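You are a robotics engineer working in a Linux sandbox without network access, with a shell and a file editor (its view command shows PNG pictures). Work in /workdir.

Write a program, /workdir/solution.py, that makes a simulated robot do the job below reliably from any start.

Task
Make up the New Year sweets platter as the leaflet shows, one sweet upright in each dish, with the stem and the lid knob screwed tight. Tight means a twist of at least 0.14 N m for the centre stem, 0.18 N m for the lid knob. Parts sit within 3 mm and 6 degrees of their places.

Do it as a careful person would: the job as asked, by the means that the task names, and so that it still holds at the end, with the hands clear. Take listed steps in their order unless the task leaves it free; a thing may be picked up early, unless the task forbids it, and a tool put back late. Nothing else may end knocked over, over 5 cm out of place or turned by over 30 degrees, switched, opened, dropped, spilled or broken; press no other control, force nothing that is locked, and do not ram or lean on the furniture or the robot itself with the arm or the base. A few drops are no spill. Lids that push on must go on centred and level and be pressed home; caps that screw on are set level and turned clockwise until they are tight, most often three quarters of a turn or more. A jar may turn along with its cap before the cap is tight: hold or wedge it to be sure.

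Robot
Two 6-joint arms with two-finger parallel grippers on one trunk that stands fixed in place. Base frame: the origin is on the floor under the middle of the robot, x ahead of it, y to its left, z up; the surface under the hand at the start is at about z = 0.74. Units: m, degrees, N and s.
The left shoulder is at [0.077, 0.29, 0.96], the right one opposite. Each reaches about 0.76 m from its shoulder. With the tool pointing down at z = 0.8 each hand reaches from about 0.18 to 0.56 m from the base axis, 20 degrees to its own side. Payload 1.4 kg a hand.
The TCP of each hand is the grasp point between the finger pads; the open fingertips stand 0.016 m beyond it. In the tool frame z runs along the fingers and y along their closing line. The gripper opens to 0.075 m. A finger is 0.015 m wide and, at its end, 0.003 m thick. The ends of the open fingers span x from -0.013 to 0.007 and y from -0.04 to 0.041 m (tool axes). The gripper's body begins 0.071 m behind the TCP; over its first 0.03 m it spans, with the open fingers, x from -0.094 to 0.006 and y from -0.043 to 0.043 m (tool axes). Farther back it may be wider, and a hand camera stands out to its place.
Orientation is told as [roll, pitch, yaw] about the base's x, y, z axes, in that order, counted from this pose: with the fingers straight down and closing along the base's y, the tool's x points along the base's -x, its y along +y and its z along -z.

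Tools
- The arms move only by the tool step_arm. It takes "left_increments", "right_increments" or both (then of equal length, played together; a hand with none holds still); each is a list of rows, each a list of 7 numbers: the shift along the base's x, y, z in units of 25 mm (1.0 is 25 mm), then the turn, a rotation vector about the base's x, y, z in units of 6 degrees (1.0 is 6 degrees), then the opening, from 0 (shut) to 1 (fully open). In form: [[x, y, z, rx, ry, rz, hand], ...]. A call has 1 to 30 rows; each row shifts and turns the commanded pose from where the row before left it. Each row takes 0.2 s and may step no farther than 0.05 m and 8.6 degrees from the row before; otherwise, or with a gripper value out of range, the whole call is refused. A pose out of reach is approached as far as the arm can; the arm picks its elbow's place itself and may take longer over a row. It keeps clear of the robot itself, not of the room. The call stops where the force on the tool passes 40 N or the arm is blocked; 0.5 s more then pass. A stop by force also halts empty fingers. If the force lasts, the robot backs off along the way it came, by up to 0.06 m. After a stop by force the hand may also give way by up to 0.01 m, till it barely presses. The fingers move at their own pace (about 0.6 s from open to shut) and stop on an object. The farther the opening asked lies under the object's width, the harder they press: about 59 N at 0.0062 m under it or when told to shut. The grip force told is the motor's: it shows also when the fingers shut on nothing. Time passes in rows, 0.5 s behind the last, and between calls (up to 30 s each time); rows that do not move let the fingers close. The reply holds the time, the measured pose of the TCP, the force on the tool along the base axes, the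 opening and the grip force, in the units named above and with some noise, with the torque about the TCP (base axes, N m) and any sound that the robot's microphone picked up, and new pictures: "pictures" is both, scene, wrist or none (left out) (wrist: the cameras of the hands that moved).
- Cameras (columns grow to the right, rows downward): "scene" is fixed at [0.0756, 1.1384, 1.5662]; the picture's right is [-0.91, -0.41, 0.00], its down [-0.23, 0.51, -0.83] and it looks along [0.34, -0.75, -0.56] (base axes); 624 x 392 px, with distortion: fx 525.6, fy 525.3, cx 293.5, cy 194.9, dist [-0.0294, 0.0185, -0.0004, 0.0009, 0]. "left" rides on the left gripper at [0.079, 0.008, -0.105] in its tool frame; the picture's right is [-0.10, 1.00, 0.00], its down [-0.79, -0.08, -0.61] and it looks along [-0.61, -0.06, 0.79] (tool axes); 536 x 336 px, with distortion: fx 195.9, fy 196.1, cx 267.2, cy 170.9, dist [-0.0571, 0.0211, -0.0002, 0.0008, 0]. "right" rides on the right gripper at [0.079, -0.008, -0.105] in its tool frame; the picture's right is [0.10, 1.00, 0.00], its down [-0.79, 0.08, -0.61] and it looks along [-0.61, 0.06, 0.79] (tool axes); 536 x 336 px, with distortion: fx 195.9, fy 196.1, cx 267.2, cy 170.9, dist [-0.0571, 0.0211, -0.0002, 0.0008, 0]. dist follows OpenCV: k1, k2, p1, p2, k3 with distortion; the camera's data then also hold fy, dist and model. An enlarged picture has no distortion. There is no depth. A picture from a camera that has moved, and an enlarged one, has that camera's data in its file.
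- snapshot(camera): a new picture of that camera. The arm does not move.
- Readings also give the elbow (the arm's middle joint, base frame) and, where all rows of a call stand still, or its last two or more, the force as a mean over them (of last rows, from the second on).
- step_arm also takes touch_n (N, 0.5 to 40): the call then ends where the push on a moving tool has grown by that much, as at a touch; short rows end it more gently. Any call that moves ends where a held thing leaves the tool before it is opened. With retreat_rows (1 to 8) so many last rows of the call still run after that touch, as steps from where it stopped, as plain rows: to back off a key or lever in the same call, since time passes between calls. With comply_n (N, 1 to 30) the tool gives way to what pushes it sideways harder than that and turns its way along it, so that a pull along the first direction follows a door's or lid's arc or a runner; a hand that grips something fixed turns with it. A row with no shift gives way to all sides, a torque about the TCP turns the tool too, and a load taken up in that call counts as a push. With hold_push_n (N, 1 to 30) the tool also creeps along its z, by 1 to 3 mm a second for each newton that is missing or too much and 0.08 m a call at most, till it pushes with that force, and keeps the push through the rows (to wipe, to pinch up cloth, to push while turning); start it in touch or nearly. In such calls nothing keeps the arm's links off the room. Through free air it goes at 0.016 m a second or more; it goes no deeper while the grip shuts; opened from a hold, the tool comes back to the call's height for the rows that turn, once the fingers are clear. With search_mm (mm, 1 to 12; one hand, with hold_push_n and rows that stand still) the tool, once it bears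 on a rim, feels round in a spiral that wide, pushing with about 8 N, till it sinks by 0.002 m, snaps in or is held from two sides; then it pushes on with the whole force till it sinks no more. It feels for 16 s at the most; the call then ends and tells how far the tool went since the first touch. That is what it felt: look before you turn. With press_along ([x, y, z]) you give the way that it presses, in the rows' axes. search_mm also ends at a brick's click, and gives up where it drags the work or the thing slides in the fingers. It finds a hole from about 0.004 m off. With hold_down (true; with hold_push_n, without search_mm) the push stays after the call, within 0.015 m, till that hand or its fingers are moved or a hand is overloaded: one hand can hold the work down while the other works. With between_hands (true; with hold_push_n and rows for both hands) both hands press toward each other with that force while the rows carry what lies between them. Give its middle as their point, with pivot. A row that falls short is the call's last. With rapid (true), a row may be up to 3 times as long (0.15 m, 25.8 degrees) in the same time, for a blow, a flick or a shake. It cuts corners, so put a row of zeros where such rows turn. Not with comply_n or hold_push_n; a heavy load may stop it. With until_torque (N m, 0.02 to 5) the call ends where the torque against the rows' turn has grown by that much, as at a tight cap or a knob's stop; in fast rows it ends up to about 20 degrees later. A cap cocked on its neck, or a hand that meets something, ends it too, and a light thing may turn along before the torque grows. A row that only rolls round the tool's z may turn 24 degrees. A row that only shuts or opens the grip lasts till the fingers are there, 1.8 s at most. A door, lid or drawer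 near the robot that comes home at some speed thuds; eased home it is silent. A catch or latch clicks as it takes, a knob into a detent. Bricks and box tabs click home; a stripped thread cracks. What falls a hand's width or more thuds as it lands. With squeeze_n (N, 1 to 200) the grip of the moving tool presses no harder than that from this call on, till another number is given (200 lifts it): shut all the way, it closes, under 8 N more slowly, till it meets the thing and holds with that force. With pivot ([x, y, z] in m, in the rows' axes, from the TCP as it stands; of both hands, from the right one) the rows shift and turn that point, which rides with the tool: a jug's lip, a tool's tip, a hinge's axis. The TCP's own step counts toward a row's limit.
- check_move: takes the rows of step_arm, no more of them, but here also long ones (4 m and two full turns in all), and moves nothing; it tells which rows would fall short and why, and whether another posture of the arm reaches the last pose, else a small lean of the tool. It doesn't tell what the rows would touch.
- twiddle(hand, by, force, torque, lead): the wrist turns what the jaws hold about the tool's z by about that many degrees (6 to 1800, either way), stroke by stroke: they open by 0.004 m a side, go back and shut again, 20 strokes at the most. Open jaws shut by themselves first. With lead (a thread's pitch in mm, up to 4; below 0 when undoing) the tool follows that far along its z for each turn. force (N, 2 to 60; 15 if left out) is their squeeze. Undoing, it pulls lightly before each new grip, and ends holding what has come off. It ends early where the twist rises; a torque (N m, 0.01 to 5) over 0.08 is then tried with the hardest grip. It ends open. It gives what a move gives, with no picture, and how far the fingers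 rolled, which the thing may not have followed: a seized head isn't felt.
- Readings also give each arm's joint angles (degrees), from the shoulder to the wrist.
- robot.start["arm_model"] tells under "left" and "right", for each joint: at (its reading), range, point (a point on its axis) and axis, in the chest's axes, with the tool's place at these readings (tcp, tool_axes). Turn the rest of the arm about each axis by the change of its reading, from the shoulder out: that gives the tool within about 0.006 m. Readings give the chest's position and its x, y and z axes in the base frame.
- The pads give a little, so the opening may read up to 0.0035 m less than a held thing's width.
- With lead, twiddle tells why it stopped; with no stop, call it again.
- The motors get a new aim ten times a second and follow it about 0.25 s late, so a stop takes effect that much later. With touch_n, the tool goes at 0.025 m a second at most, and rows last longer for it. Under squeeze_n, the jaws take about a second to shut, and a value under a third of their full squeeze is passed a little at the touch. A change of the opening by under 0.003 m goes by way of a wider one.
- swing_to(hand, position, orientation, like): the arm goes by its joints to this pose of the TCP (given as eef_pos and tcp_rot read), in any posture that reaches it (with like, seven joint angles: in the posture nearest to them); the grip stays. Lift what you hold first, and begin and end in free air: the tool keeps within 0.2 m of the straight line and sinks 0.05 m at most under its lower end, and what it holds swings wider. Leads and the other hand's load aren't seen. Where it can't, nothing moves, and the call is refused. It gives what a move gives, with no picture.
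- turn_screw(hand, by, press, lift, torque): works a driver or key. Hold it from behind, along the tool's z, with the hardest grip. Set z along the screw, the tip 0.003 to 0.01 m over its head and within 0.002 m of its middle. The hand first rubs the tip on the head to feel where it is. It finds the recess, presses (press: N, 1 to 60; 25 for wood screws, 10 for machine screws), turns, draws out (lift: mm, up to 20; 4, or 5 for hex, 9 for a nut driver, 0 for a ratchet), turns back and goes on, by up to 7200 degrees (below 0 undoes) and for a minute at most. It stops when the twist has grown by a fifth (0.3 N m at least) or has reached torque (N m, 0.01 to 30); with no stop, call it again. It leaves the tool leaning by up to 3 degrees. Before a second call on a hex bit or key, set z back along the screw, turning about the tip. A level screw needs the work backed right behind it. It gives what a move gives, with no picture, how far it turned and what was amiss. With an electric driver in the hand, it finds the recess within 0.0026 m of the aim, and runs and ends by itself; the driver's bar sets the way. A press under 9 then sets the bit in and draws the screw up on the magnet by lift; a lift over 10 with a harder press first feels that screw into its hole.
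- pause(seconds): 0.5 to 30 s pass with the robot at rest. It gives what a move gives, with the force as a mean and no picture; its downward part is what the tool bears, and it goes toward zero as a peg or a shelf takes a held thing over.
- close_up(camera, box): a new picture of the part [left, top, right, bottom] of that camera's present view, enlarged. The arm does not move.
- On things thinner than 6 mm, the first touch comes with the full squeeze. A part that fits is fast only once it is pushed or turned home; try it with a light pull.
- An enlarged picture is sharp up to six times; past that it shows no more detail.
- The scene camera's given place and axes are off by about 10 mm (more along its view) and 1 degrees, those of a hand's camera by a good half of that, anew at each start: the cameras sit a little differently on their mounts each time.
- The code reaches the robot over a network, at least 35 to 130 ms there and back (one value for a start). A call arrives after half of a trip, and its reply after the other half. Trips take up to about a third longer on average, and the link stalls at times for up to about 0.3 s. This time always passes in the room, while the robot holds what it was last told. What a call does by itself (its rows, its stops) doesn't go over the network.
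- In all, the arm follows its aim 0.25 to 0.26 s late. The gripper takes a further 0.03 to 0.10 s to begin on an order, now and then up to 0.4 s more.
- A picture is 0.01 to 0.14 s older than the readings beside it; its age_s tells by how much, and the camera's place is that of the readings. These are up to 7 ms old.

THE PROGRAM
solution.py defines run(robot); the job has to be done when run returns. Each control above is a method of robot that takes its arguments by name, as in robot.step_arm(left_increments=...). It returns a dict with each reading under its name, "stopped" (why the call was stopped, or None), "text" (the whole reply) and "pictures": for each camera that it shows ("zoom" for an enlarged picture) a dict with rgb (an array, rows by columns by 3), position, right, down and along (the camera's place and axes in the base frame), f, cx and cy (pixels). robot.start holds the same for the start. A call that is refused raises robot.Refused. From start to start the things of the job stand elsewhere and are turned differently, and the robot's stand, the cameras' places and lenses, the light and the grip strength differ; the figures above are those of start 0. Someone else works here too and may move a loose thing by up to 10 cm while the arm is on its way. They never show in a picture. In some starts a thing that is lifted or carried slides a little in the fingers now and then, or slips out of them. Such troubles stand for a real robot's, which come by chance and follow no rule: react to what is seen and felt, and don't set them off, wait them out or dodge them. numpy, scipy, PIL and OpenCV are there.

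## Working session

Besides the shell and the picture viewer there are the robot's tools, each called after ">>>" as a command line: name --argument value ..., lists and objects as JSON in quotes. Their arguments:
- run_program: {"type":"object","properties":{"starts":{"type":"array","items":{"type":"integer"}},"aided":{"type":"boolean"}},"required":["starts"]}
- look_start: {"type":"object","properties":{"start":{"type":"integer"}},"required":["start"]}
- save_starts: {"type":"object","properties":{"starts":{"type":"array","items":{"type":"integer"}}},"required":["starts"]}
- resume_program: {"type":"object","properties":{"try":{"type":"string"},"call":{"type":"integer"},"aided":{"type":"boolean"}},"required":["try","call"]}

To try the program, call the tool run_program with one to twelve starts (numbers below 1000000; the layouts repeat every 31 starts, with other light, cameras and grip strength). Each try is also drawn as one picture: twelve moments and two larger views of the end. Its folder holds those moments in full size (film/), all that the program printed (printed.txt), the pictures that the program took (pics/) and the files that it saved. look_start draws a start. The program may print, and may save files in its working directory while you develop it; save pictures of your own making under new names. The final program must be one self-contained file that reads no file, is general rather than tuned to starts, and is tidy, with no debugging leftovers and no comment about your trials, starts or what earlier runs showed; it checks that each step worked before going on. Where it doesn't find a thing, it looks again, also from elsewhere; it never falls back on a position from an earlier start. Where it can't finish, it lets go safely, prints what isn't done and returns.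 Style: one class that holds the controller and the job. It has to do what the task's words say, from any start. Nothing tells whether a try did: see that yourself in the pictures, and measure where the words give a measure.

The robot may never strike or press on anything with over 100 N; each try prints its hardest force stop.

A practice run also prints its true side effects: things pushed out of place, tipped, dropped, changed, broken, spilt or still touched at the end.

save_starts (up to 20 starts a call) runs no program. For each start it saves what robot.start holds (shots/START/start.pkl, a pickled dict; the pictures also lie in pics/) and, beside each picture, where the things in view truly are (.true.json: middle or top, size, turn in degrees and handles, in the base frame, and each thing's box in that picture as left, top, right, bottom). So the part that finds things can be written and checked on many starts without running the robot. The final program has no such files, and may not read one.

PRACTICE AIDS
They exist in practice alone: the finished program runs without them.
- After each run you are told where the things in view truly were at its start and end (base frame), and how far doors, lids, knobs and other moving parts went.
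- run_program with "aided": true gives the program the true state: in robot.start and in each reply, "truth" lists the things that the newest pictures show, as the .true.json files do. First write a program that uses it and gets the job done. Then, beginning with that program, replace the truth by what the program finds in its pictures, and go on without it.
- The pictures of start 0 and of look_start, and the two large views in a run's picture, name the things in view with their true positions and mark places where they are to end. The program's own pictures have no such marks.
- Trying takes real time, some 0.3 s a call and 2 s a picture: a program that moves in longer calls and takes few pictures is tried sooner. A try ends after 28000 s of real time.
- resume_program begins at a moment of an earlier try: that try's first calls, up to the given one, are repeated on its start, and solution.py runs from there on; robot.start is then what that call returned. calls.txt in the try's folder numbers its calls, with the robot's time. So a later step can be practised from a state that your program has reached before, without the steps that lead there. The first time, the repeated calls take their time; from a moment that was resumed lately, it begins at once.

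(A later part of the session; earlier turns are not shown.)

```bash
cd /workdir; cat src/a_geometry.py src/b_shapes.py
```

```text
"""Makes up the New Year sweets platter, guided by the two hand cameras."""
from itertools import product
from types import SimpleNamespace

import cv2
import numpy as np

# ---------------------------------------------------------------- geometry

DEG = np.pi / 180
UP = np.array([0.0, 0.0, 1.0])
TABLE = 0.74


def rotation(vector):
    return cv2.Rodrigues(np.array(vector, float))[0]


def turn_of(R):
    return cv2.Rodrigues(np.array(R, float))[0].ravel()


def rx(angle):
    return rotation([angle, 0, 0])


def ry(angle):
    return rotation([0, angle, 0])


def rz(angle):
    return rotation([0, 0, angle])


def pose(position=(0, 0, 0), R=np.eye(3)):
    T = np.eye(4)
    T[:3, :3], T[:3, 3] = R, position
    return T


def inverse(T):
    return pose(-T[:3, :3].T @ T[:3, 3], T[:3, :3].T)


def apply(T, points):
    return np.asarray(points) @ T[:3, :3].T + T[:3, 3]


def moved(T, step):
    """T shifted by step[:3] and turned about its own origin by step[3:], in the outer axes."""
    return pose(T[:3, 3] + step[:3], rotation(step[3:]) @ T[:3, :3])


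def step_between(A, B):
    return np.r_[B[:3, 3] - A[:3, 3], turn_of(B[:3, :3] @ A[:3, :3].T)]


def raised(T, height):
    return pose(T[:3, 3] + height * UP, T[:3, :3])


def standing(xy, yaw=0.0):
    return pose([*xy, TABLE], rz(yaw))


def heading(T):
    return np.arctan2(T[1, 0] - T[0, 1], T[0, 0] + T[1, 1])


def lean_of(T):
    return np.arccos(np.clip(T[2, 2], -1, 1))


def apart(A, B):
    """The level distance between two poses."""
    return np.linalg.norm(A[:2, 3] - B[:2, 3])


def wrapped(angle, period=2 * np.pi):
    return (angle + period / 2) % period - period / 2


def unit(v):
    return v / np.linalg.norm(v, axis=-1, keepdims=True)


def skew(v):
    return np.array([[0, -v[2], v[1]], [v[2], 0, -v[0]], [-v[1], v[0], 0]])


def turning_about(centre, point):
    """Turns a body's shift and turn as told at centre into those as told at point."""
    return np.block([[np.eye(3), skew(centre - point)], [np.zeros((3, 3)), np.eye(3)]])


# ---------------------------------------------------------------- the arms

SIDES = {"left": 1.0, "right": -1.0}
DOWN = np.diag([-1.0, 1.0, -1.0])
WRIST_TO_TCP = np.array([0.044, 0.0, 0.1663])
UPPER_ARM, FOREARM, WRIST_DROP = 0.264, np.array([0.245, 0.0, 0.06]), 0.074
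JOINT_LOW = np.array([-148, -88, 24, -88, 2, -118]) * DEG
JOINT_HIGH = np.array([173, 118, 175, 88, 178, 118]) * DEG
LINK_MASSES = np.array([1.4, 1.0, 0.45, 0.4, 0.7])
STIFFNESS = np.array([80, 80, 80, 10, 10, 10])
SAG = np.array([0, 0.18, 0.1, 0, 0, 0]) * DEG
SHOULDER, PLUNGERS = np.eye(6)[1], [1, 3]
TRUNK_FRONT = 0.16


def arm_base(side):
    return np.array([0.06, 0.3 * SIDES[side], 0.96])


def bearing(side, T):
    x, y = T[:2, 3] - arm_base(side)[:2]
    return np.arctan2(y, x)


def chain(side, q):
    """The tool's pose, and a point on and the direction of each joint's axis."""
    s, base = SIDES[side], arm_base(side)
    swing = rz(-s * q[0])
    shoulder = base + 0.02 * swing[:, 0]
    elbow = shoulder + UPPER_ARM * (swing @ ry(q[1]))[:, 2]
    wrist = elbow + swing @ ry(q[1] + q[2] - np.pi / 2) @ FOREARM
    pitched = swing @ ry(q[1] + q[2] + q[3] - np.pi)
    hand = wrist - WRIST_DROP * pitched[:, 2]
    leant = pitched @ rx(s * (q[4] - np.pi / 2))
    R = leant @ rz(s * q[5]) @ DOWN
    points = np.array([base, shoulder, elbow, wrist, hand, hand])
    axes = np.array([-s * UP, swing[:, 1], swing[:, 1], swing[:, 1], s * pitched[:, 0], s * leant[:, 2]])
    return pose(hand + R @ WRIST_TO_TCP, R), points, axes


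def forward(side, q):
    return chain(side, q)[0]


def jacobian(side, q, point):
    """How a body that rides on the tool shifts at this point, and turns, with each joint."""
    _, points, axes = chain(side, q)
    return np.vstack([np.cross(axes, point - points).T, axes.T])


def joints_at(side, T, straightest=0.0):
    """The joint angles for a tool pose; where it is too far, the elbow goes as straight as allowed."""
    s, R = SIDES[side], T[:3, :3]
    hand = T[:3, 3] - R @ WRIST_TO_TCP - arm_base(side)
    swing = np.arctan2(hand[1], hand[0])
    M = rz(-swing) @ R @ DOWN
    pitch = np.arctan2(M[0, 2], M[2, 2])
    out = np.hypot(hand[0], hand[1]) - 0.02 + WRIST_DROP * np.sin(pitch)
    up = hand[2] + WRIST_DROP * np.cos(pitch)
    a, b, crook = UPPER_ARM, np.linalg.norm(FOREARM), np.arctan2(FOREARM[2], FOREARM[0])
    bend = max(straightest - crook, np.arccos(np.clip((out * out + up * up - a * a - b * b) / (2 * a * b), -1, 1)))
    shoulder = np.arctan2(out, up) - np.arctan2(b * np.sin(bend), a + b * np.cos(bend))
    elbow = bend + crook
    return np.array([-s * swing, shoulder, elbow, pitch + np.pi - shoulder - elbow,
                     np.pi / 2 - s * np.arcsin(np.clip(M[1, 2], -1, 1)), s * np.arctan2(M[1, 0], M[1, 1])])


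def joint_room(q):
    return min((q - JOINT_LOW).min(), (JOINT_HIGH - q).min())


def gravity_torques(side, q):
    T, points, axes = chain(side, q)
    centres = np.vstack([(points[1:5] + points[2:]) / 2, points[5] + 0.06 * T[:3, 2]])
    weights = np.triu(np.ones((6, 5)), -1) * LINK_MASSES * 9.81
    levers = weights @ centres - weights.sum(1)[:, None] * points
    return (axes * np.cross(levers, -UP)).sum(1)


def read_pose(reply, side):
    roll, pitch, yaw = np.array(reply[side + "_tcp_rot"]) * DEG
    return pose(reply[side + "_eef_pos"], rz(yaw) @ ry(pitch) @ rx(roll) @ DOWN)


def on_grid(T):
    """The robot rounds each commanded position to a tenth of a millimetre."""
    return pose(T[:3, 3].round(4), T[:3, :3])


def angles_of(T):
    """Roll, pitch and yaw in degrees, as the robot tells a tool's orientation."""
    M = T[:3, :3] @ DOWN
    return np.array([np.arctan2(M[2, 1], M[2, 2]), -np.arcsin(M[2, 0]), np.arctan2(M[1, 0], M[0, 0])]) / DEG


def read_joints(reply, side):
    """The joint readings, with their rounding evened out by the tool's pose."""
    q = np.delete(reply[side + "_joint angles"], 2) * DEG
    T = forward(side, q)
    weight = 1 / np.repeat([1.5e-4, 7e-4], 3)
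    A = np.vstack([jacobian(side, q, T[:3, 3]) * weight[:, None], np.eye(6) / 6e-4])
    b = np.r_[step_between(T, read_pose(reply, side)) * weight, np.zeros(6)]
    return q + np.linalg.lstsq(A, b, rcond=None)[0]


def tool_axes(yaw, tilt=0.0):
    """Fingers down and closing level, leant by tilt so that they point out along yaw."""
    return rz(yaw) @ ry(-tilt) @ DOWN


def sweep(side, A, B):
    """Tool poses from A to B that swing round the shoulder and keep a held thing level."""
    base, ends = arm_base(side)[:2], []
    for T in (A, B):
        x, y = T[:2, 3] - base
        swing, twist = np.arctan2(y, x), heading(T[:3, :3] @ DOWN)
        lean = turn_of(rz(-twist) @ T[:3, :3] @ DOWN)
        ends.append(np.r_[swing, np.hypot(x, y), T[2, 3], swing + wrapped(twist - swing), lean])
    count = int(np.linalg.norm((ends[1] - ends[0]) / [0.07, 0.035, 0.035, 0.13, 0.13, 0.13, 0.13])) + 2
    return [pose([*(base + out * rz(swing)[:2, 0]), z], rz(twist) @ rotation(lean) @ DOWN)
            for swing, out, z, twist, *lean in np.linspace(*ends, count)]


# The readings come from the motors. The tool lies off them by the gears' give and play, which are
# the robot's own, and by errors that are measured anew each time: the joints' zeros (0:6), the
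# camera's seat (6:12) and the arm's seat (12:17).
GIVE = np.array([0, 0.048, 0, 0.62, 1.68, 0]) * DEG
PLAY = np.array([0.19, 0.09, 0.025, 0.045, 0.12, 0.1]) * DEG
ERROR_MEANS = np.r_[np.zeros(16), -1.0 * DEG]
ERROR_SPREADS = np.r_[[3 * DEG] * 6, [0.008] * 3, [0.6 * DEG] * 3, [0.012] * 3, 0.3 * DEG, 0.45 * DEG]
ERROR_DRIFTS = np.r_[[0.04 * DEG] * 6, np.zeros(11)]


def arm_seat(side, errors):
    base = pose(arm_base(side))
    return moved(base, np.r_[errors[12:17], 0]) @ inverse(base)


def true_tool(side, bent, errors):
    """The tool's true pose for joint readings that give and play have been added to."""
    return arm_seat(side, errors) @ forward(side, bent + errors[:6])


def sensitivity(side, bent, errors, mount, point):
    """How a thing that the camera sees at this point seems to shift and turn with each error."""
    tool = true_tool(side, bent, errors)
    eye = apply(tool, mount[:3, 3] + errors[6:9])
    return np.hstack([jacobian(side, bent + errors[:6], apply(inverse(arm_seat(side, errors)), point)),
                      turning_about(eye, point) @ np.kron(np.eye(2), tool[:3, :3]),
                      turning_about(arm_base(side), point)[:, :5]])


def rough_readings(side, T, errors):
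    return joints_at(side, inverse(arm_seat(side, errors)) @ T, JOINT_LOW[2] + errors[2] + 2 * DEG) - errors[:6]


def readings_for(side, T, errors):
    """The joint readings at which the tool truly has this pose, or comes near it."""
    q = rough_readings(side, T, errors)
    return np.clip(q - GIVE * gravity_torques(side, q), JOINT_LOW + 1.5 * DEG, JOINT_HIGH - 1.5 * DEG)


def friction_lag(side, q):
    """How far a joint's aim must lead it to make it move."""
    return ([0.34, 0.31, 0.78, 0.45, 0.69, 0.68] + np.abs(gravity_torques(side, q)) * [0, 0.11, 0, 0.5, 0, 0]) * DEG


def pushing(side, q, force):
    """How far the joints' aims must lie beyond them for the tool to push with this force."""
    return force @ jacobian(side, q, forward(side, q)[:3, 3])[:3] / STIFFNESS


# ---------------------------------------------------------------- the things and the hand
# A thing's frame has its origin under its middle, with z up. A dish's x points to its curved wall,
# an ingot's x along its length and the platter's x through a bay that takes a cream dish.

PLATTER_RADIUS, RIM_BORE, RIM_TOP, RIB_TOP, FLOOR, HUB_TOP = 0.1189, 0.1108, 0.0157, 0.0142, 0.006, 0.0115
DISH_ARC, DISH_MIDDLE, DISH_FLAT, DISH_GAP, DISH_WALL, DISH_TOP = 0.1074, 0.0655, 0.0236, 0.0021, 0.0026, 0.024
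LID_TOP, BOSS_TOP, STUD_LENGTH, THREAD_LENGTH = 0.038, 0.051, 0.0125, 0.004
LEAFLET_FOOT = np.array([[0.15, 0.21, 0], [0, 0.21, 0], [0, -0.21, 0], [0.15, -0.21, 0]])
DISHES, SWEETS, SMALL = ("cream", "green"), ("jelly", "ingot"), ("jelly", "ingot", "stem", "knob")

# socket: the height of the part that meets its seat first; leeway: how far off it may land and still go in;
# folds: in how many turns it looks the same; patch: the tint, radius and height of its telling colour.
KINDS = {key: SimpleNamespace(name=name, count=count, radius=radius, weight=weight, socket=socket, leeway=leeway,
                              folds=folds, patch=patch)
         for key, name, count, radius, weight, socket, leeway, folds, patch in [
    ("platter", "platter", 1, 0.119, 0, 0, 0.003, 6, ("red", 0.11, 0.01)),
    ("stem", "centre stem", 1, 0.013, 0.54, 0, 0.0009, 24, ("gold", 0.014, 0.022)),
    ("cream", "cream dish", 3, 0.058, 0.41, 0, 0.0014, 1, ("pale", 0.04, 0.015)),
    ("green", "green dish", 3, 0.058, 0.41, 0, 0.0014, 1, ("green", 0.04, 0.015)),
    ("jelly", "jelly cup", 3, 0.022, 0.46, 0, 0.002, 24, ("gold", 0.018, 0.025)),
    ("ingot", "chocolate ingot", 3, 0.024, 0.6, 0, 0.002, 2, ("gold", 0.018, 0.016)),
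    ("lid", "lid", 1, 0.118, 1.5, LID_TOP, 0.0015, 24, ("red", 0.014, 0.046)),
    ("knob", "lid knob", 1, 0.014, 0.4, 0, 0.0009, 24, ("gold", 0.014, 0.013))]}

# Mixes of red, green and blue that rise into a thing, whatever lies behind it.
RED, GOLD, WHITE = (0.7, -0.7, 0), (0, 1, -1.3), (-0.3, 0.3, 1)
GREEN, ORANGE, GREY = (-1, 0.8, 0.2), (0.7, 0, -1), (-1, -0.5, 2)
LIGHT, DARK, LIT_RED, LIT_GREEN = (0.4, 0.7, 0.7), (-0.4, -0.7, -0.7), (1, -0.2, -0.2), (0.2, 1, 0.6)


def ring(radius, z, across=None, corners=48):
    a = np.linspace(0, 2 * np.pi, corners + 1)
    return np.c_[radius * np.cos(a), (across or radius) * np.sin(a), np.full(len(a), z)]


def dome(radius, z0, z1):
    return [ring(radius * np.cos(a), z0 + (z1 - z0) * np.sin(a)) for a in (0, 0.3, 0.6, 0.9, 1.2, 1.5)]


def petal(inset, z):
    """A dish's outline, anticlockwise."""
    radius, flat, gap = DISH_ARC - inset, DISH_FLAT + inset, DISH_GAP + inset
    half = (flat / 2 - gap) / np.cos(30 * DEG)
    a = np.linspace(-1, 1, 25) * (30 * DEG - np.arcsin(gap / radius))
    xy = np.vstack([[flat, -half], np.c_[radius * np.cos(a), radius * np.sin(a)], [flat, half], [flat, -half]])
    return np.c_[xy - [DISH_MIDDLE, 0], np.full(len(xy), z)]


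def trace(line, count):
    """Evenly spaced points along a line of corners, and its direction at each."""
    s = np.r_[0, np.cumsum(np.linalg.norm(np.diff(line, axis=0), axis=1))]
    at = (np.arange(count) + 0.5) / count * s[-1]
    ahead, here, behind = (np.transpose([np.interp(at + d * s[-1] / count, s, c) for c in line.T])
                           for d in (0.3, 0, -0.3))
    return here, unit(ahead - behind)


def crease(line, count, colour, sign=1, facing=(-2, 2)):
    """Edge rows along a level line: point, direction, the way the colour rises, the colour,
    and the range in which the line's right-hand side must face the eye for the edge to show."""
    points, along = trace(line, count)
    return np.c_[points, along, sign * np.cross(UP, along), np.tile(np.r_[colour, facing], (count, 1))]


def lump(lines, colour, count):
    """A convex body whose outline is an edge."""
    return np.vstack(lines), colour, count


# A finger's cuts: tool z, its two edges in x, its inner and outer face beyond half the opening.
FINGER = np.array([[0.016, 0.0052, -0.0069, 0.0003, 0.0029], [-0.007, 0.006, -0.0255, 0.0003, 0.0062],
                   [-0.032, 0.006, -0.0524, 0.003, 0.02], [-0.06, 0.006, -0.08, 0.003, 0.03]])


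def finger_lumps(width, pieces=3):
    cuts = [[[x, width / 2 + y, z] for x, y in product(sizes[:2], sizes[2:])] for z, *sizes in FINGER]
    return [np.vstack(cuts[k:k + 2]) * [1, side, 1] for k in range(pieces) for side in (1, -1)]


def hand_points(width):
    """Points all over the hand and its camera, in the tool's frame."""
    def block(*spans, pitch=0.011):
        axes = [np.linspace(low, high, int((high - low) / pitch) + 2) for low, high in spans]
        return np.stack(np.meshgrid(*axes), -1).reshape(-1, 3)

    cuts = [[np.interp(-z, -FINGER[:, 0], sizes) for sizes in FINGER.T] for z in np.arange(0.016, -0.06, -0.005)]
    finger = np.vstack([block((x1, x0), (y0, y1), (z, z), pitch=0.007) for z, x0, x1, y0, y1 in cuts])
    finger += [0, width / 2, 0]
    half = max(0.05, width / 2 + 0.033)
    return np.vstack([finger, finger * [1, -1, 1], block((-0.094, 0.006), (-half, half), (-0.07, -0.06)),
                      block((-0.075, -0.013), (-0.031, 0.031), (-0.2, -0.08), pitch=0.03),
                      block((0.0, 0.102), (-0.023, 0.023), (-0.133, -0.103), pitch=0.016)])


def looks():
    """For each kind, its creases and its lumps."""
    rim, bore = petal(0, DISH_TOP), petal(DISH_WALL, DISH_TOP)
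    edge, turned_to, turned_away = ring(PLATTER_RADIUS, RIM_TOP, corners=120), (0.15, 2), (-2, -0.1)
    ribs = [crease(np.array([[r0, y, RIB_TOP], [r1, y, RIB_TOP]]) @ rz(a).T, 12, LIGHT, 1, turned_to)
            for a in np.arange(30, 360, 60) * DEG for r0, r1, y in ((0.026, 0.1, -0.0004), (0.1, 0.026, 0.0004))]
    return dict(
        platter=([crease(edge, 110, RED, 1, (-2, 0.05)), crease(edge, 110, LIT_RED, 1, (0.2, 2)),
                  crease(ring(RIM_BORE, RIM_TOP, corners=120), 90, LIGHT, -1, (-2, -0.2)),
                  crease(ring(0.0201, HUB_TOP), 24, LIGHT, 1, turned_to), *ribs], []),
        cream=([crease(rim, 80, WHITE), crease(bore, 70, LIGHT, -1, turned_away)], []),
        green=([crease(rim, 80, GREEN, 1, (-2, 0.1)), crease(rim, 80, LIT_GREEN, 1, (0.1, 2)),
                crease(bore, 70, LIT_GREEN, -1, turned_away), crease(petal(0, 0.002), 40, GREEN, 1, turned_to)], []),
        jelly=([crease(ring(0.022, 0.032), 36, WHITE), crease(ring(0.0182, 0.032), 30, ORANGE)],
               [lump([ring(0.0146, 0), ring(0.0195, 0.03)], ORANGE, 40),
                lump([ring(0.022, 0.032), ring(0.022, 0.031)], None, 0)]),
        ingot=([], [lump([ring(0.0168, 0, 0.0111), ring(0.021, 0.0167, 0.0139)], GOLD, 50),
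                    lump([ring(0.024, 0.0202, 0.0165), ring(0.0213, 0.0222, 0.0149)], GOLD, 60),
                    lump(dome(0.0108, 0.0202, 0.031), GOLD, 30)]),
        knob=([], [lump([ring(0.0137, 0), ring(0.0137, 0.0132), *dome(0.0129, 0.0132, 0.026)], GOLD, 60)]),
        stem=([], [lump([ring(0.01215, 0), ring(0.01215, 0.039)], GOLD, 60),
                   lump([ring(0.0028, 0.039), ring(0.0028, 0.066), ring(0.0015, 0.068)], GREY, 24)]),
        lid=([crease(ring(0.0039, BOSS_TOP), 10, RED, -1)],
             [lump([ring(0.015, LID_TOP), ring(0.015, BOSS_TOP)], RED, 36)]),
        skirt=([], [lump([ring(r, z, corners=120) for r, z in ((0.1179, 0), (0.1179, 0.0337), (0.109, LID_TOP))],
                         GREY, 90)]),
        leaflet=([crease(LEAFLET_FOOT, 120, GREY)], []),
        fingers=([], [lump([piece], DARK, 50) for piece in finger_lumps(0.075)]))


def reliefs():
    """For each kind, level lines with their width as seen from above; no width means filled."""
    dish = [(petal(0, 0.003), 0), (petal(DISH_WALL / 2, DISH_TOP), DISH_WALL)]
    ribs = [(np.array([[0, 0, RIB_TOP], [RIM_BORE, 0, RIB_TOP]]) @ rz(a).T, 0.003) for a in np.arange(30, 360, 60) * DEG]
    return dict(platter=[(ring(PLATTER_RADIUS, FLOOR), 0), (ring(0.115, RIM_TOP), 0.008), (ring(0.003, 0.024), 0), *ribs],
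                cream=dish, green=dish, jelly=[(ring(0.022, 0.032), 0)],
                ingot=[(ring(0.024, 0.022, 0.0165), 0), (ring(0.011, 0.031), 0)], knob=[(ring(0.014, 0.026), 0)],
                stem=[(ring(0.0124, 0.039), 0), (ring(0.003, 0.068), 0)],
                lid=[(ring(0.118, LID_TOP), 0), (ring(0.015, BOSS_TOP), 0)])


LOOKS, RELIEFS = looks(), reliefs()


def body_points(kind):
    """Points round a thing's top and foot."""
    top = np.vstack([trace(line, 40)[0] for line, _ in RELIEFS[kind]])
    return np.vstack([top, top * [1, 1, 0]])


def contours(eye, lumps):
    """Edge rows along the outline that a union of convex lumps shows to the eye."""
    ahead = unit(-eye)
    across = unit(np.cross(ahead, [0.01, 0.02, 1]))
    axes = np.c_[across, np.cross(ahead, across), ahead]

    def flat(points):
        p = (points - eye) @ axes
        return p[:, :2] / np.maximum(p[:, 2:], 1e-3)

    hulls = [p[cv2.convexHull(np.float32(1000 * flat(p)), returnPoints=False)[:, 0]] for p, _, _ in lumps]
    hulls = [np.vstack([h, h[:1]]) for h in hulls]
    rows = []
    for hull, (body, colour, count) in zip(hulls, lumps):
        if colour is None:
            continue
        points, along = trace(hull, count)
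        shown = np.ones(count, bool)
        for other in (flat(h) for h in hulls if h is not hull):
            sides, offsets = unit(np.diff(other, axis=0)), flat(points)[:, None] - other[:-1]
            shown &= (sides[:, 0] * offsets[..., 1] - sides[:, 1] * offsets[..., 0]).min(1) < -0.001
        rows.append(np.c_[points, along, unit(body.mean(0) - points), np.tile(colour, (count, 1))][shown])
    return rows


def edges(parts, eye):
    """The edges that a rigid group of (look, pose) shows to an eye, both in the group's frame."""
    rows = []
    for look, T in parts:
        (creases, lumps), own_eye = LOOKS[look], apply(inverse(T), eye)
        found = contours(own_eye, lumps) if lumps else []
        if creases:
            c = np.vstack(creases)
            facing = (np.cross(c[:, 3:6], UP) * unit(own_eye - c[:, :3])).sum(1)
            found.append(c[(facing > c[:, 12]) & (facing <= c[:, 13]), :12])
        e = np.vstack(found)
        rows.append(np.c_[apply(T, e[:, :3]), e[:, 3:6] @ T[:3, :3].T, e[:, 6:9] @ T[:3, :3].T, e[:, 9:]])
    return np.vstack(rows)


def alone(kind):
    return [(look, np.eye(4)) for look in (("lid", "skirt") if kind == "lid" else (kind,))]
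```

```bash
cd /workdir; cat src/c_vision.py src/d_plan.py
```

```text
# ---------------------------------------------------------------- measuring in pictures


def camera_pose(picture):
    U, _, V = np.linalg.svd(np.c_[picture["right"], picture["down"], picture["along"]])
    return pose(picture["position"], U @ V)


def lens_of(picture):
    return dict(focal=np.array([picture["f"], picture.get("fy", picture["f"])]),
                centre=np.array([picture["cx"], picture["cy"]]), size=np.array(picture["rgb"].shape[1::-1]),
                dist=np.array(picture.get("dist", np.zeros(5)), float))


def project(view, points):
    p = (np.asarray(points) - view.T[:3, 3]) @ view.T[:3, :3]
    x, y = p[..., 0] / np.maximum(p[..., 2], 1e-3), p[..., 1] / np.maximum(p[..., 2], 1e-3)
    k1, k2, p1, p2, k3 = view.dist
    r2 = np.minimum(x * x + y * y, 4.0)
    gain = 1 + r2 * (k1 + r2 * (k2 + r2 * k3))
    bent = x * gain + 2 * p1 * x * y + p2 * (r2 + 2 * x * x), y * gain + p1 * (r2 + 2 * y * y) + 2 * p2 * x * y
    return np.stack(bent, -1) * view.focal + view.centre


def rays(view, pixels):
    K = np.array([[view.focal[0], 0, view.centre[0]], [0, view.focal[1], view.centre[1]], [0, 0, 1]])
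    xy = cv2.undistortPoints(np.reshape(pixels, (-1, 1, 2)).astype(float), K, view.dist)[:, 0]
    return np.c_[xy, np.ones(len(xy))] @ view.T[:3, :3].T


def on_level(view, pixels, z):
    """Where the rays through these pixels meet the level z."""
    r = rays(view, pixels)
    return view.T[:3, 3] + r * ((z - view.T[2, 3]) / np.minimum(r[:, 2], -1e-3))[:, None]


def pixels_per_metre(view, T):
    return view.focal[0] / max(0.05, (T[:3, 3] - view.T[:3, 3]) @ view.T[:3, 2])


def sample(image, pixels):
    pixels = np.float32(pixels)
    return cv2.remap(image, pixels[..., 0], pixels[..., 1], cv2.INTER_LINEAR)


def paint(view, image, points, value, margin):
    """Fills the outline that these points have in the picture, widened by margin (pixels)."""
    hull = cv2.convexHull(np.int32(np.clip(project(view, points), -3000, 3000)))
    cv2.fillConvexPoly(image, hull, value)
    cv2.polylines(image, [hull], True, value, 2 * int(margin) + 1)


def beside_hand(view, tool, width):
    """1 where the picture shows something else than its own hand."""
    free = np.pad(np.ones(np.subtract(view.image.shape[:2], 4), np.float32), 2)
    half = max(0.05, width / 2 + 0.035)
    for piece in finger_lumps(width) + [np.array([*product((-0.094, 0.008), (-half, half), (-0.09, -0.058))])]:
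        paint(view, free, apply(tool, piece), 0, 0.009 * view.focal[0])
    return free


def edges_in(view, parts, T):
    """A thing's edge points, their pixels, the picture's direction in which the colour rises, the colour."""
    rows = edges(parts, apply(inverse(T), view.T[:3, 3]))
    points = apply(T, rows[:, :3])
    pixels = project(view, points)
    along, rise = (project(view, points + 1e-4 * rows[:, k:k + 3] @ T[:3, :3].T) - pixels for k in (3, 6))
    normals = unit(along[:, ::-1] * [1, -1] + 1e-12)
    return points, pixels, normals * np.sign((normals * rise).sum(1))[:, None], rows[:, 9:12]


def search(view, parts, guesses, reach, grain=0.0012):
    """The guess whose edges lie best on the picture's when slid by up to reach, and its score (0 to 1)."""
    density = pixels_per_metre(view, guesses[0])
    scale = min(1.0, 1 / (grain * density))
    span = int(reach * density * scale) + 1
    small = cv2.GaussianBlur(cv2.resize(view.image, None, fx=scale, fy=scale, interpolation=cv2.INTER_AREA), (0, 0), 0.8)
    gain = cv2.resize(view.free, small.shape[1::-1]) / (cv2.GaussianBlur(small.mean(2), (0, 0), 2) + 20)
    slopes, best = {}, (-1, guesses[0])
    for T in guesses:
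        _, pixels, normals, colours = edges_in(view, parts, T)
        total = np.zeros((2 * span + 1,) * 2, np.float32)
        for (u, v), (nx, ny), colour in zip(np.int32(np.round((pixels + 0.5) * scale - 0.5)) + span, np.float32(normals), map(tuple, colours)):
            if colour not in slopes:
                slopes[colour] = [np.pad(g * gain / 0.04, 2 * span) for g in np.gradient(small @ np.float32(colour))]
            if 0 <= v < small.shape[0] + 2 * span and 0 <= u < small.shape[1] + 2 * span:
                gy, gx = (g[v:v + 2 * span + 1, u:u + 2 * span + 1] for g in slopes[colour])
                total += np.clip(gx * nx + gy * ny - 0.5 * np.abs(gx * ny - gy * nx), 0, 1)
        v, u = np.unravel_index(total.argmax(), total.shape)
        if total[v, u] / len(pixels) > best[0]:
            middle = T[:3, 3] + 0.02 * UP
            shifted = on_level(view, project(view, middle) + np.array([u - span, v - span]) / scale, middle[2])[0]
            best = total[v, u] / len(pixels), pose(T[:3, 3] + shifted - middle, T[:3, :3])
    return best[1], best[0]


def fit(view, parts, T, spread, slack=0.002, cover=None):
    """Draws a thing's edges onto the picture's, from a pose that is at most about slack off.
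    spread holds the six standard deviations by which the pose may leave T.
    cover tells for each pixel the height of the top of whatever else lies there."""
    density, start, prior = pixels_per_metre(view, T), T, np.diag(1 / np.square(spread))
    finest = max(1.0, 0.0003 * density)
    for window in np.r_[np.geomspace(max(2.0, slack * density), finest, 5), finest]:
        points, pixels, normals, colours = edges_in(view, parts, T)
        pitch = max(0.5, window / 6)
        offsets = np.arange(-int(2.5 * window / pitch) - 2, int(2.5 * window / pitch) + 3) * pitch
        lines = pixels[:, None] + normals[:, None] * offsets[:, None]
        along = normals[:, None, ::-1] * [1, -1]
        profiles = sum(sample(view.image, lines + k * 2 * pitch * along) for k in (-1, 0, 1)) / 3
        rise = np.gradient(np.einsum("nsk,nk->ns", profiles, colours), pitch, axis=1) / (profiles.mean((1, 2)) + 20)[:, None]
        free = sample(view.free, lines) > 0.99
        shown = free[:, len(offsets) // 2] & (cover is None or sample(cover, pixels[None])[0] < points[:, 2] + 0.004)
        before, here, after = rise[:, :-2], rise[:, 1:-1], rise[:, 2:]
        peaks = np.maximum(here, 0) * (here >= before) * (here >= after) * free[:, 1:-1] * shown[:, None]
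        places = offsets[1:-1] + pitch * np.clip((before - after) / np.minimum(2 * (before + after) - 4 * here, -1e-9), -0.5, 0.5)
        J = np.stack([((project(view, apply(moved(T, 1e-5 * e) @ inverse(T), points)) - pixels) * normals).sum(1) / 1e-5
                      for e in np.eye(6)], 1)
        step, each = np.zeros(6), np.arange(len(points))
        for _ in range(4):
            pick = (peaks * np.exp(-0.5 * ((places - (J @ step)[:, None]) / window) ** 2)).argmax(1)
            found, strength = places[each, pick], peaks[each, pick]
            for _ in range(2):
                weights = np.minimum(1, strength / 0.04) ** 2 / (1 + ((found - J @ step) / (0.4 * window)) ** 2) / (0.5 * window) ** 2
                information = J.T @ (J * weights[:, None])
                step = np.linalg.solve(information + prior, J.T @ (weights * found) - prior @ step_between(start, T))
        T = moved(T, step)
    agree = (np.abs(found - J @ step) < 1.2 * finest) & (strength > 0.02)
    return SimpleNamespace(T=T, information=information, shown=shown.mean(), match=agree.sum() / max(12, shown.sum()),
                           pixels=pixels[shown], found=(pixels + normals * found[:, None])[shown], agree=agree[shown], normals=normals[shown], weights=weights[shown])


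def tints(view):
    """Masks of the picture's colours, judged against the table's wood."""
    levels = np.log(cv2.GaussianBlur(view.image, (0, 0), 0.8) + 8)
    red, yellow = levels[..., 0] - levels[..., 1], levels[..., 1] - levels[..., 2]
    wood = (np.abs(red - 0.1) < 0.17) & (np.abs(yellow - 0.28) < 0.17) & (levels[..., 1] > 4.3)
    if wood.any():
        red, yellow = red - np.median(red[wood]), yellow - np.median(yellow[wood])
    return dict(red=(red > 0.45) & (yellow < 0), green=red < -0.35, pale=(yellow < -0.055) & (np.abs(red + 0.1) < 0.1),
                gold=(yellow > 0.25) | ((yellow > 0.1) & (red > 0.12)))


def patches(view, kind):
    """The places where the picture has a patch of this kind's colour and size, the clearest first."""
    (tint, radius, height), pitch = KINDS[kind].patch, 0.004
    x, y = np.mgrid[0.1:0.9:pitch, -0.8:0.85:pitch]
    points = np.stack([x, y, np.full(x.shape, TABLE + height)], -1)
    pixels = project(view, points)
    seen = sample(view.free, pixels) * (np.linalg.norm(points - view.T[:3, 3], axis=-1) < 0.6)
    tinted = sample(np.float32(tints(view)[tint]), pixels) * seen
    inner, outer = (cv2.GaussianBlur(tinted, (0, 0), k * radius / pitch)
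                    / np.maximum(cv2.GaussianBlur(seen, (0, 0), k * radius / pitch), 0.5) for k in (0.5, 1.2))
    excess = inner - outer
    peaks = (excess > 0.12) & (excess >= cv2.dilate(excess, np.ones((int(radius / pitch) * 2 + 1,) * 2)))
    return points[peaks][np.argsort(-excess[peaks])][:12] - height * UP


def turns_to_try(kind):
    folds = KINDS[kind].folds
    return [0.0] if folds == 24 else (np.arange(24 // folds) - 12 // folds) * 15 * DEG


def fit_nearby(view, parts, T, turns, reach, spread, cover=None, grain=0.0012):
    """The best fit from T turned by any of these angles and slid by up to reach; None if nothing lies there."""
    fits = []
    for sector in np.array_split(turns, 3 if len(turns) > 3 else 1):
        slid, score = search(view, parts, [moved(T, np.r_[0, 0, 0, 0, 0, a]) for a in sector], reach, grain)
        fits += [fit(view, parts, slid, spread, 0.0025, cover)] if score > 0.12 else []
    return max(fits, key=lambda f: f.match, default=None)


def candidates(view, kind, room):
    """Fits of this kind to those of the picture's patches that don't lie on the leaflet."""
    spread, reach = [0.005, 0.005, 0.002, 0.01, 0.01, yaw_spread(kind)], 0.3 * KINDS[kind].patch[1] + 0.005
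    fits = [fit_nearby(view, alone(kind), pose(place), turns_to_try(kind), reach, spread, grain=0.0017)
            for place in patches(view, kind) if clearance(room, np.linspace(view.T[:3, 3], place + 0.01 * UP, 40)) > 0]
    return [f for f in fits if f and f.shown > 0.5]


def yaw_spread(kind):
    return 1e-4 if KINDS[kind].folds == 24 else 0.15


def doubt_of(view, kind, fitted, in_depth=0.0):
    """A fit's covariance, which allows for blur and for errors of shape."""
    ray, small = fitted.T[:3, 3] - view.T[:3, 3], kind in SMALL
    noise = np.linalg.inv(fitted.information + np.diag([1, 1, 1] + [1e4 if small else 1] * 2 + [1]))
    noise += np.diag(np.square([0.0004] * 3 + [1.0 if small else 0.006] * 2 + [0.006]))
    blur = in_depth + 0.2 / (KINDS[kind].radius * pixels_per_metre(view, fitted.T))
    noise[:3, :3] += np.outer(ray, ray) * (0.002 + blur + 0.03 * small + 0.01 * (kind == "lid")) ** 2
    return noise


def sighting(view, thing, fitted):
    """A fit and its weight in the camera's frame."""
    noise = doubt_of(view, thing.kind, fitted)
    axes = np.kron(np.eye(2), view.T[:3, :3])
    return SimpleNamespace(view=view, thing=thing, T=inverse(view.T) @ fitted.T, weight=axes.T @ np.linalg.inv(noise) @ axes)


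# ---------------------------------------------------------------- room, grasps and seats

CELL, MAP_CORNER, MAP_SIZE = 0.002, np.array([0.0, -0.9]), np.array([500, 900])


def cells(points):
    return np.int32(np.clip(np.round((points[..., :2] - MAP_CORNER) / CELL), 0, MAP_SIZE - 1))


def height_map(things, margin):
    """The height of what stands on each cell of the table, with everything widened by margin."""
    lines = []
    for thing in things:
        if lean_of(thing.T) < 20 * DEG:
            lines += [(apply(thing.T, line), width) for line, width in RELIEFS[thing.kind]]
        else:
            points = apply(thing.T, body_points(thing.kind))
            hull = points[cv2.convexHull(cells(points), returnPoints=False)[:, 0]]
            lines.append((np.c_[hull[:, :2], np.full(len(hull), points[:, 2].max())], 0))
    ground = np.full(MAP_SIZE, TABLE, np.float32)
    for line, width in sorted(lines, key=lambda item: item[0][:, 2].max()):
        corners, top = [cells(line)[:, ::-1].copy()], float(line[:, 2].max())
        if not width:
            cv2.fillPoly(ground, corners, top)
        cv2.polylines(ground, corners, True, top, max(1, round((width + 2 * margin) / CELL)))
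    return ground


def leaflet_room(leaflet):
    """Heights that keep the hands off the leaflet, which leans back from its foot."""
    x, y = np.indices(MAP_SIZE) * CELL + (MAP_CORNER - leaflet[:2, 3])[:, None, None]
    return np.float32(TABLE + np.clip((x + 0.004) * 1.6, 0, 0.3) * (np.abs(y) < LEAFLET_FOOT[0, 1] + 0.002))


def clearance(ground, points):
    return (points[..., 2] - ground[tuple(np.moveaxis(cells(points), -1, 0))]).min()


def distance_to_track(points, a, b):
    along = np.clip((points[..., :2] - a) @ (b - a) / max((b - a) @ (b - a), 1e-9), 0, 1)
    return np.linalg.norm(points[..., :2] - a - along[..., None] * (b - a), axis=-1)


def pinches(places, tip_height, width, gaps, squeeze, tilts=(-10, 0, 10, 20, 30, 38, 45, 50)):
    """Grasps in a thing's frame at places (x, y, heading, drawback). The fingers close level, across the
    heading, end tip_height over the thing's foot, and stand open by gaps to take it and to let it go."""
    hands = [hand_points(width + gap) for gap in gaps]
    return [SimpleNamespace(
        tool=pose([x, y, tip_height + 0.008 * (np.cos(tilt) + max(np.sin(tilt), -np.sin(tilt) / 2))],
                  tool_axes(yaw, tilt)) @ pose([0.003, 0, -0.008]),
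        width=width, openings=width + np.array(gaps), hands=hands, squeeze=squeeze, tilt=tilt,
        drawback=drawback + abs(tilt - 12 * DEG))
        for (x, y, yaw, drawback), tilt in product(places, np.array(tilts) * DEG)]


def grasps():
    arc = [(*(rz(a) @ [DISH_ARC - DISH_WALL / 2, 0, 0] - [DISH_MIDDLE, 0, 0])[:2], a + turn, 2 * abs(a))
           for a in np.array([0, -13, 13]) * DEG for turn in (np.pi / 2, -np.pi / 2)]
    sides = [(*(rz(s * 30 * DEG) @ [0.072, -s * (DISH_GAP + DISH_WALL / 2), 0] - [DISH_MIDDLE, 0, 0])[:2],
              s * 30 * DEG + turn, 0.3) for s in (1, -1) for turn in (0, np.pi)]
    rim = [(*rz(a * DEG)[:2, 0] * 0.1149, a * DEG + turn, 0)
           for a in (*range(-10, 350, 60), *range(10, 360, 60)) for turn in (np.pi / 2, -np.pi / 2)]
    dish, middle, tight = pinches(arc + sides, 0.0125, 0.0036, (0.024, 0.01), 40), [(0, 0, 0, 0)], [(0, 0, 0, 1.5)]
    return dict(platter=pinches(rim, 0.008, 0.0098, (0.022, 0.016), 30, (0, 10, 20, 30)), cream=dish, green=dish,
                jelly=pinches(middle, 0.021, 0.043, (0.024, 0.01), 10) + pinches(tight, 0.023, 0.043, (0.012, 0.01), 10),
                ingot=pinches(middle, 0.011, 0.032, (0.024, 0.009), 10) + pinches(tight, 0.011, 0.032, (0.012, 0.009), 10)
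                + pinches([(0, 0, np.pi / 2, 0.8)], 0.012, 0.047, (0.022, 0.007), 10),
                stem=pinches(middle, 0.015, 0.0235, (0.026, 0.018), 45) + pinches(tight, 0.022, 0.0235, (0.014, 0.012), 45),
                knob=pinches(middle, 0.0035, 0.027, (0.024, 0.016), 45),
                lid=pinches(middle, LID_TOP + 0.0025, 0.0285, (0.024, 0.016), 40))


GRASPS = grasps()
SCREW_GRASPS = dict(stem=pinches([(0, 0, 0, 0)], 0.017, 0.0235, (0.026, 0.016), 12, [15])[0],
                    knob=pinches([(0, 0, 0, 0)], 0.0045, 0.027, (0.024, 0.014), 12, [15])[0])


def seats():
    """The leaflet's places in the platter's frame. A thing is guided from entry above its seat and comes to
    rest at rest above it."""
    def seat(kind, T, entry=0.0, rest=0.0):
        return SimpleNamespace(kind=kind, T=T, entry=entry, rest=rest, thing=None)

    found = [seat("stem", pose(HUB_TOP * UP), STUD_LENGTH, THREAD_LENGTH),
             seat("lid", pose(RIM_TOP * UP), BOSS_TOP - LID_TOP + STUD_LENGTH),
             seat("knob", pose((RIM_TOP + BOSS_TOP) * UP), STUD_LENGTH, THREAD_LENGTH)]
    for k in range(6):
        bay = pose(FLOOR * UP, rz(k * 60 * DEG)) @ pose([DISH_MIDDLE + 0.001, 0, 0])
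        found += [seat(DISHES[k % 2], bay, RIB_TOP - FLOOR),
                  seat(SWEETS[k % 2], bay @ pose([0.001, 0, 0.002], rz(np.pi / 2)))]
    return found
```

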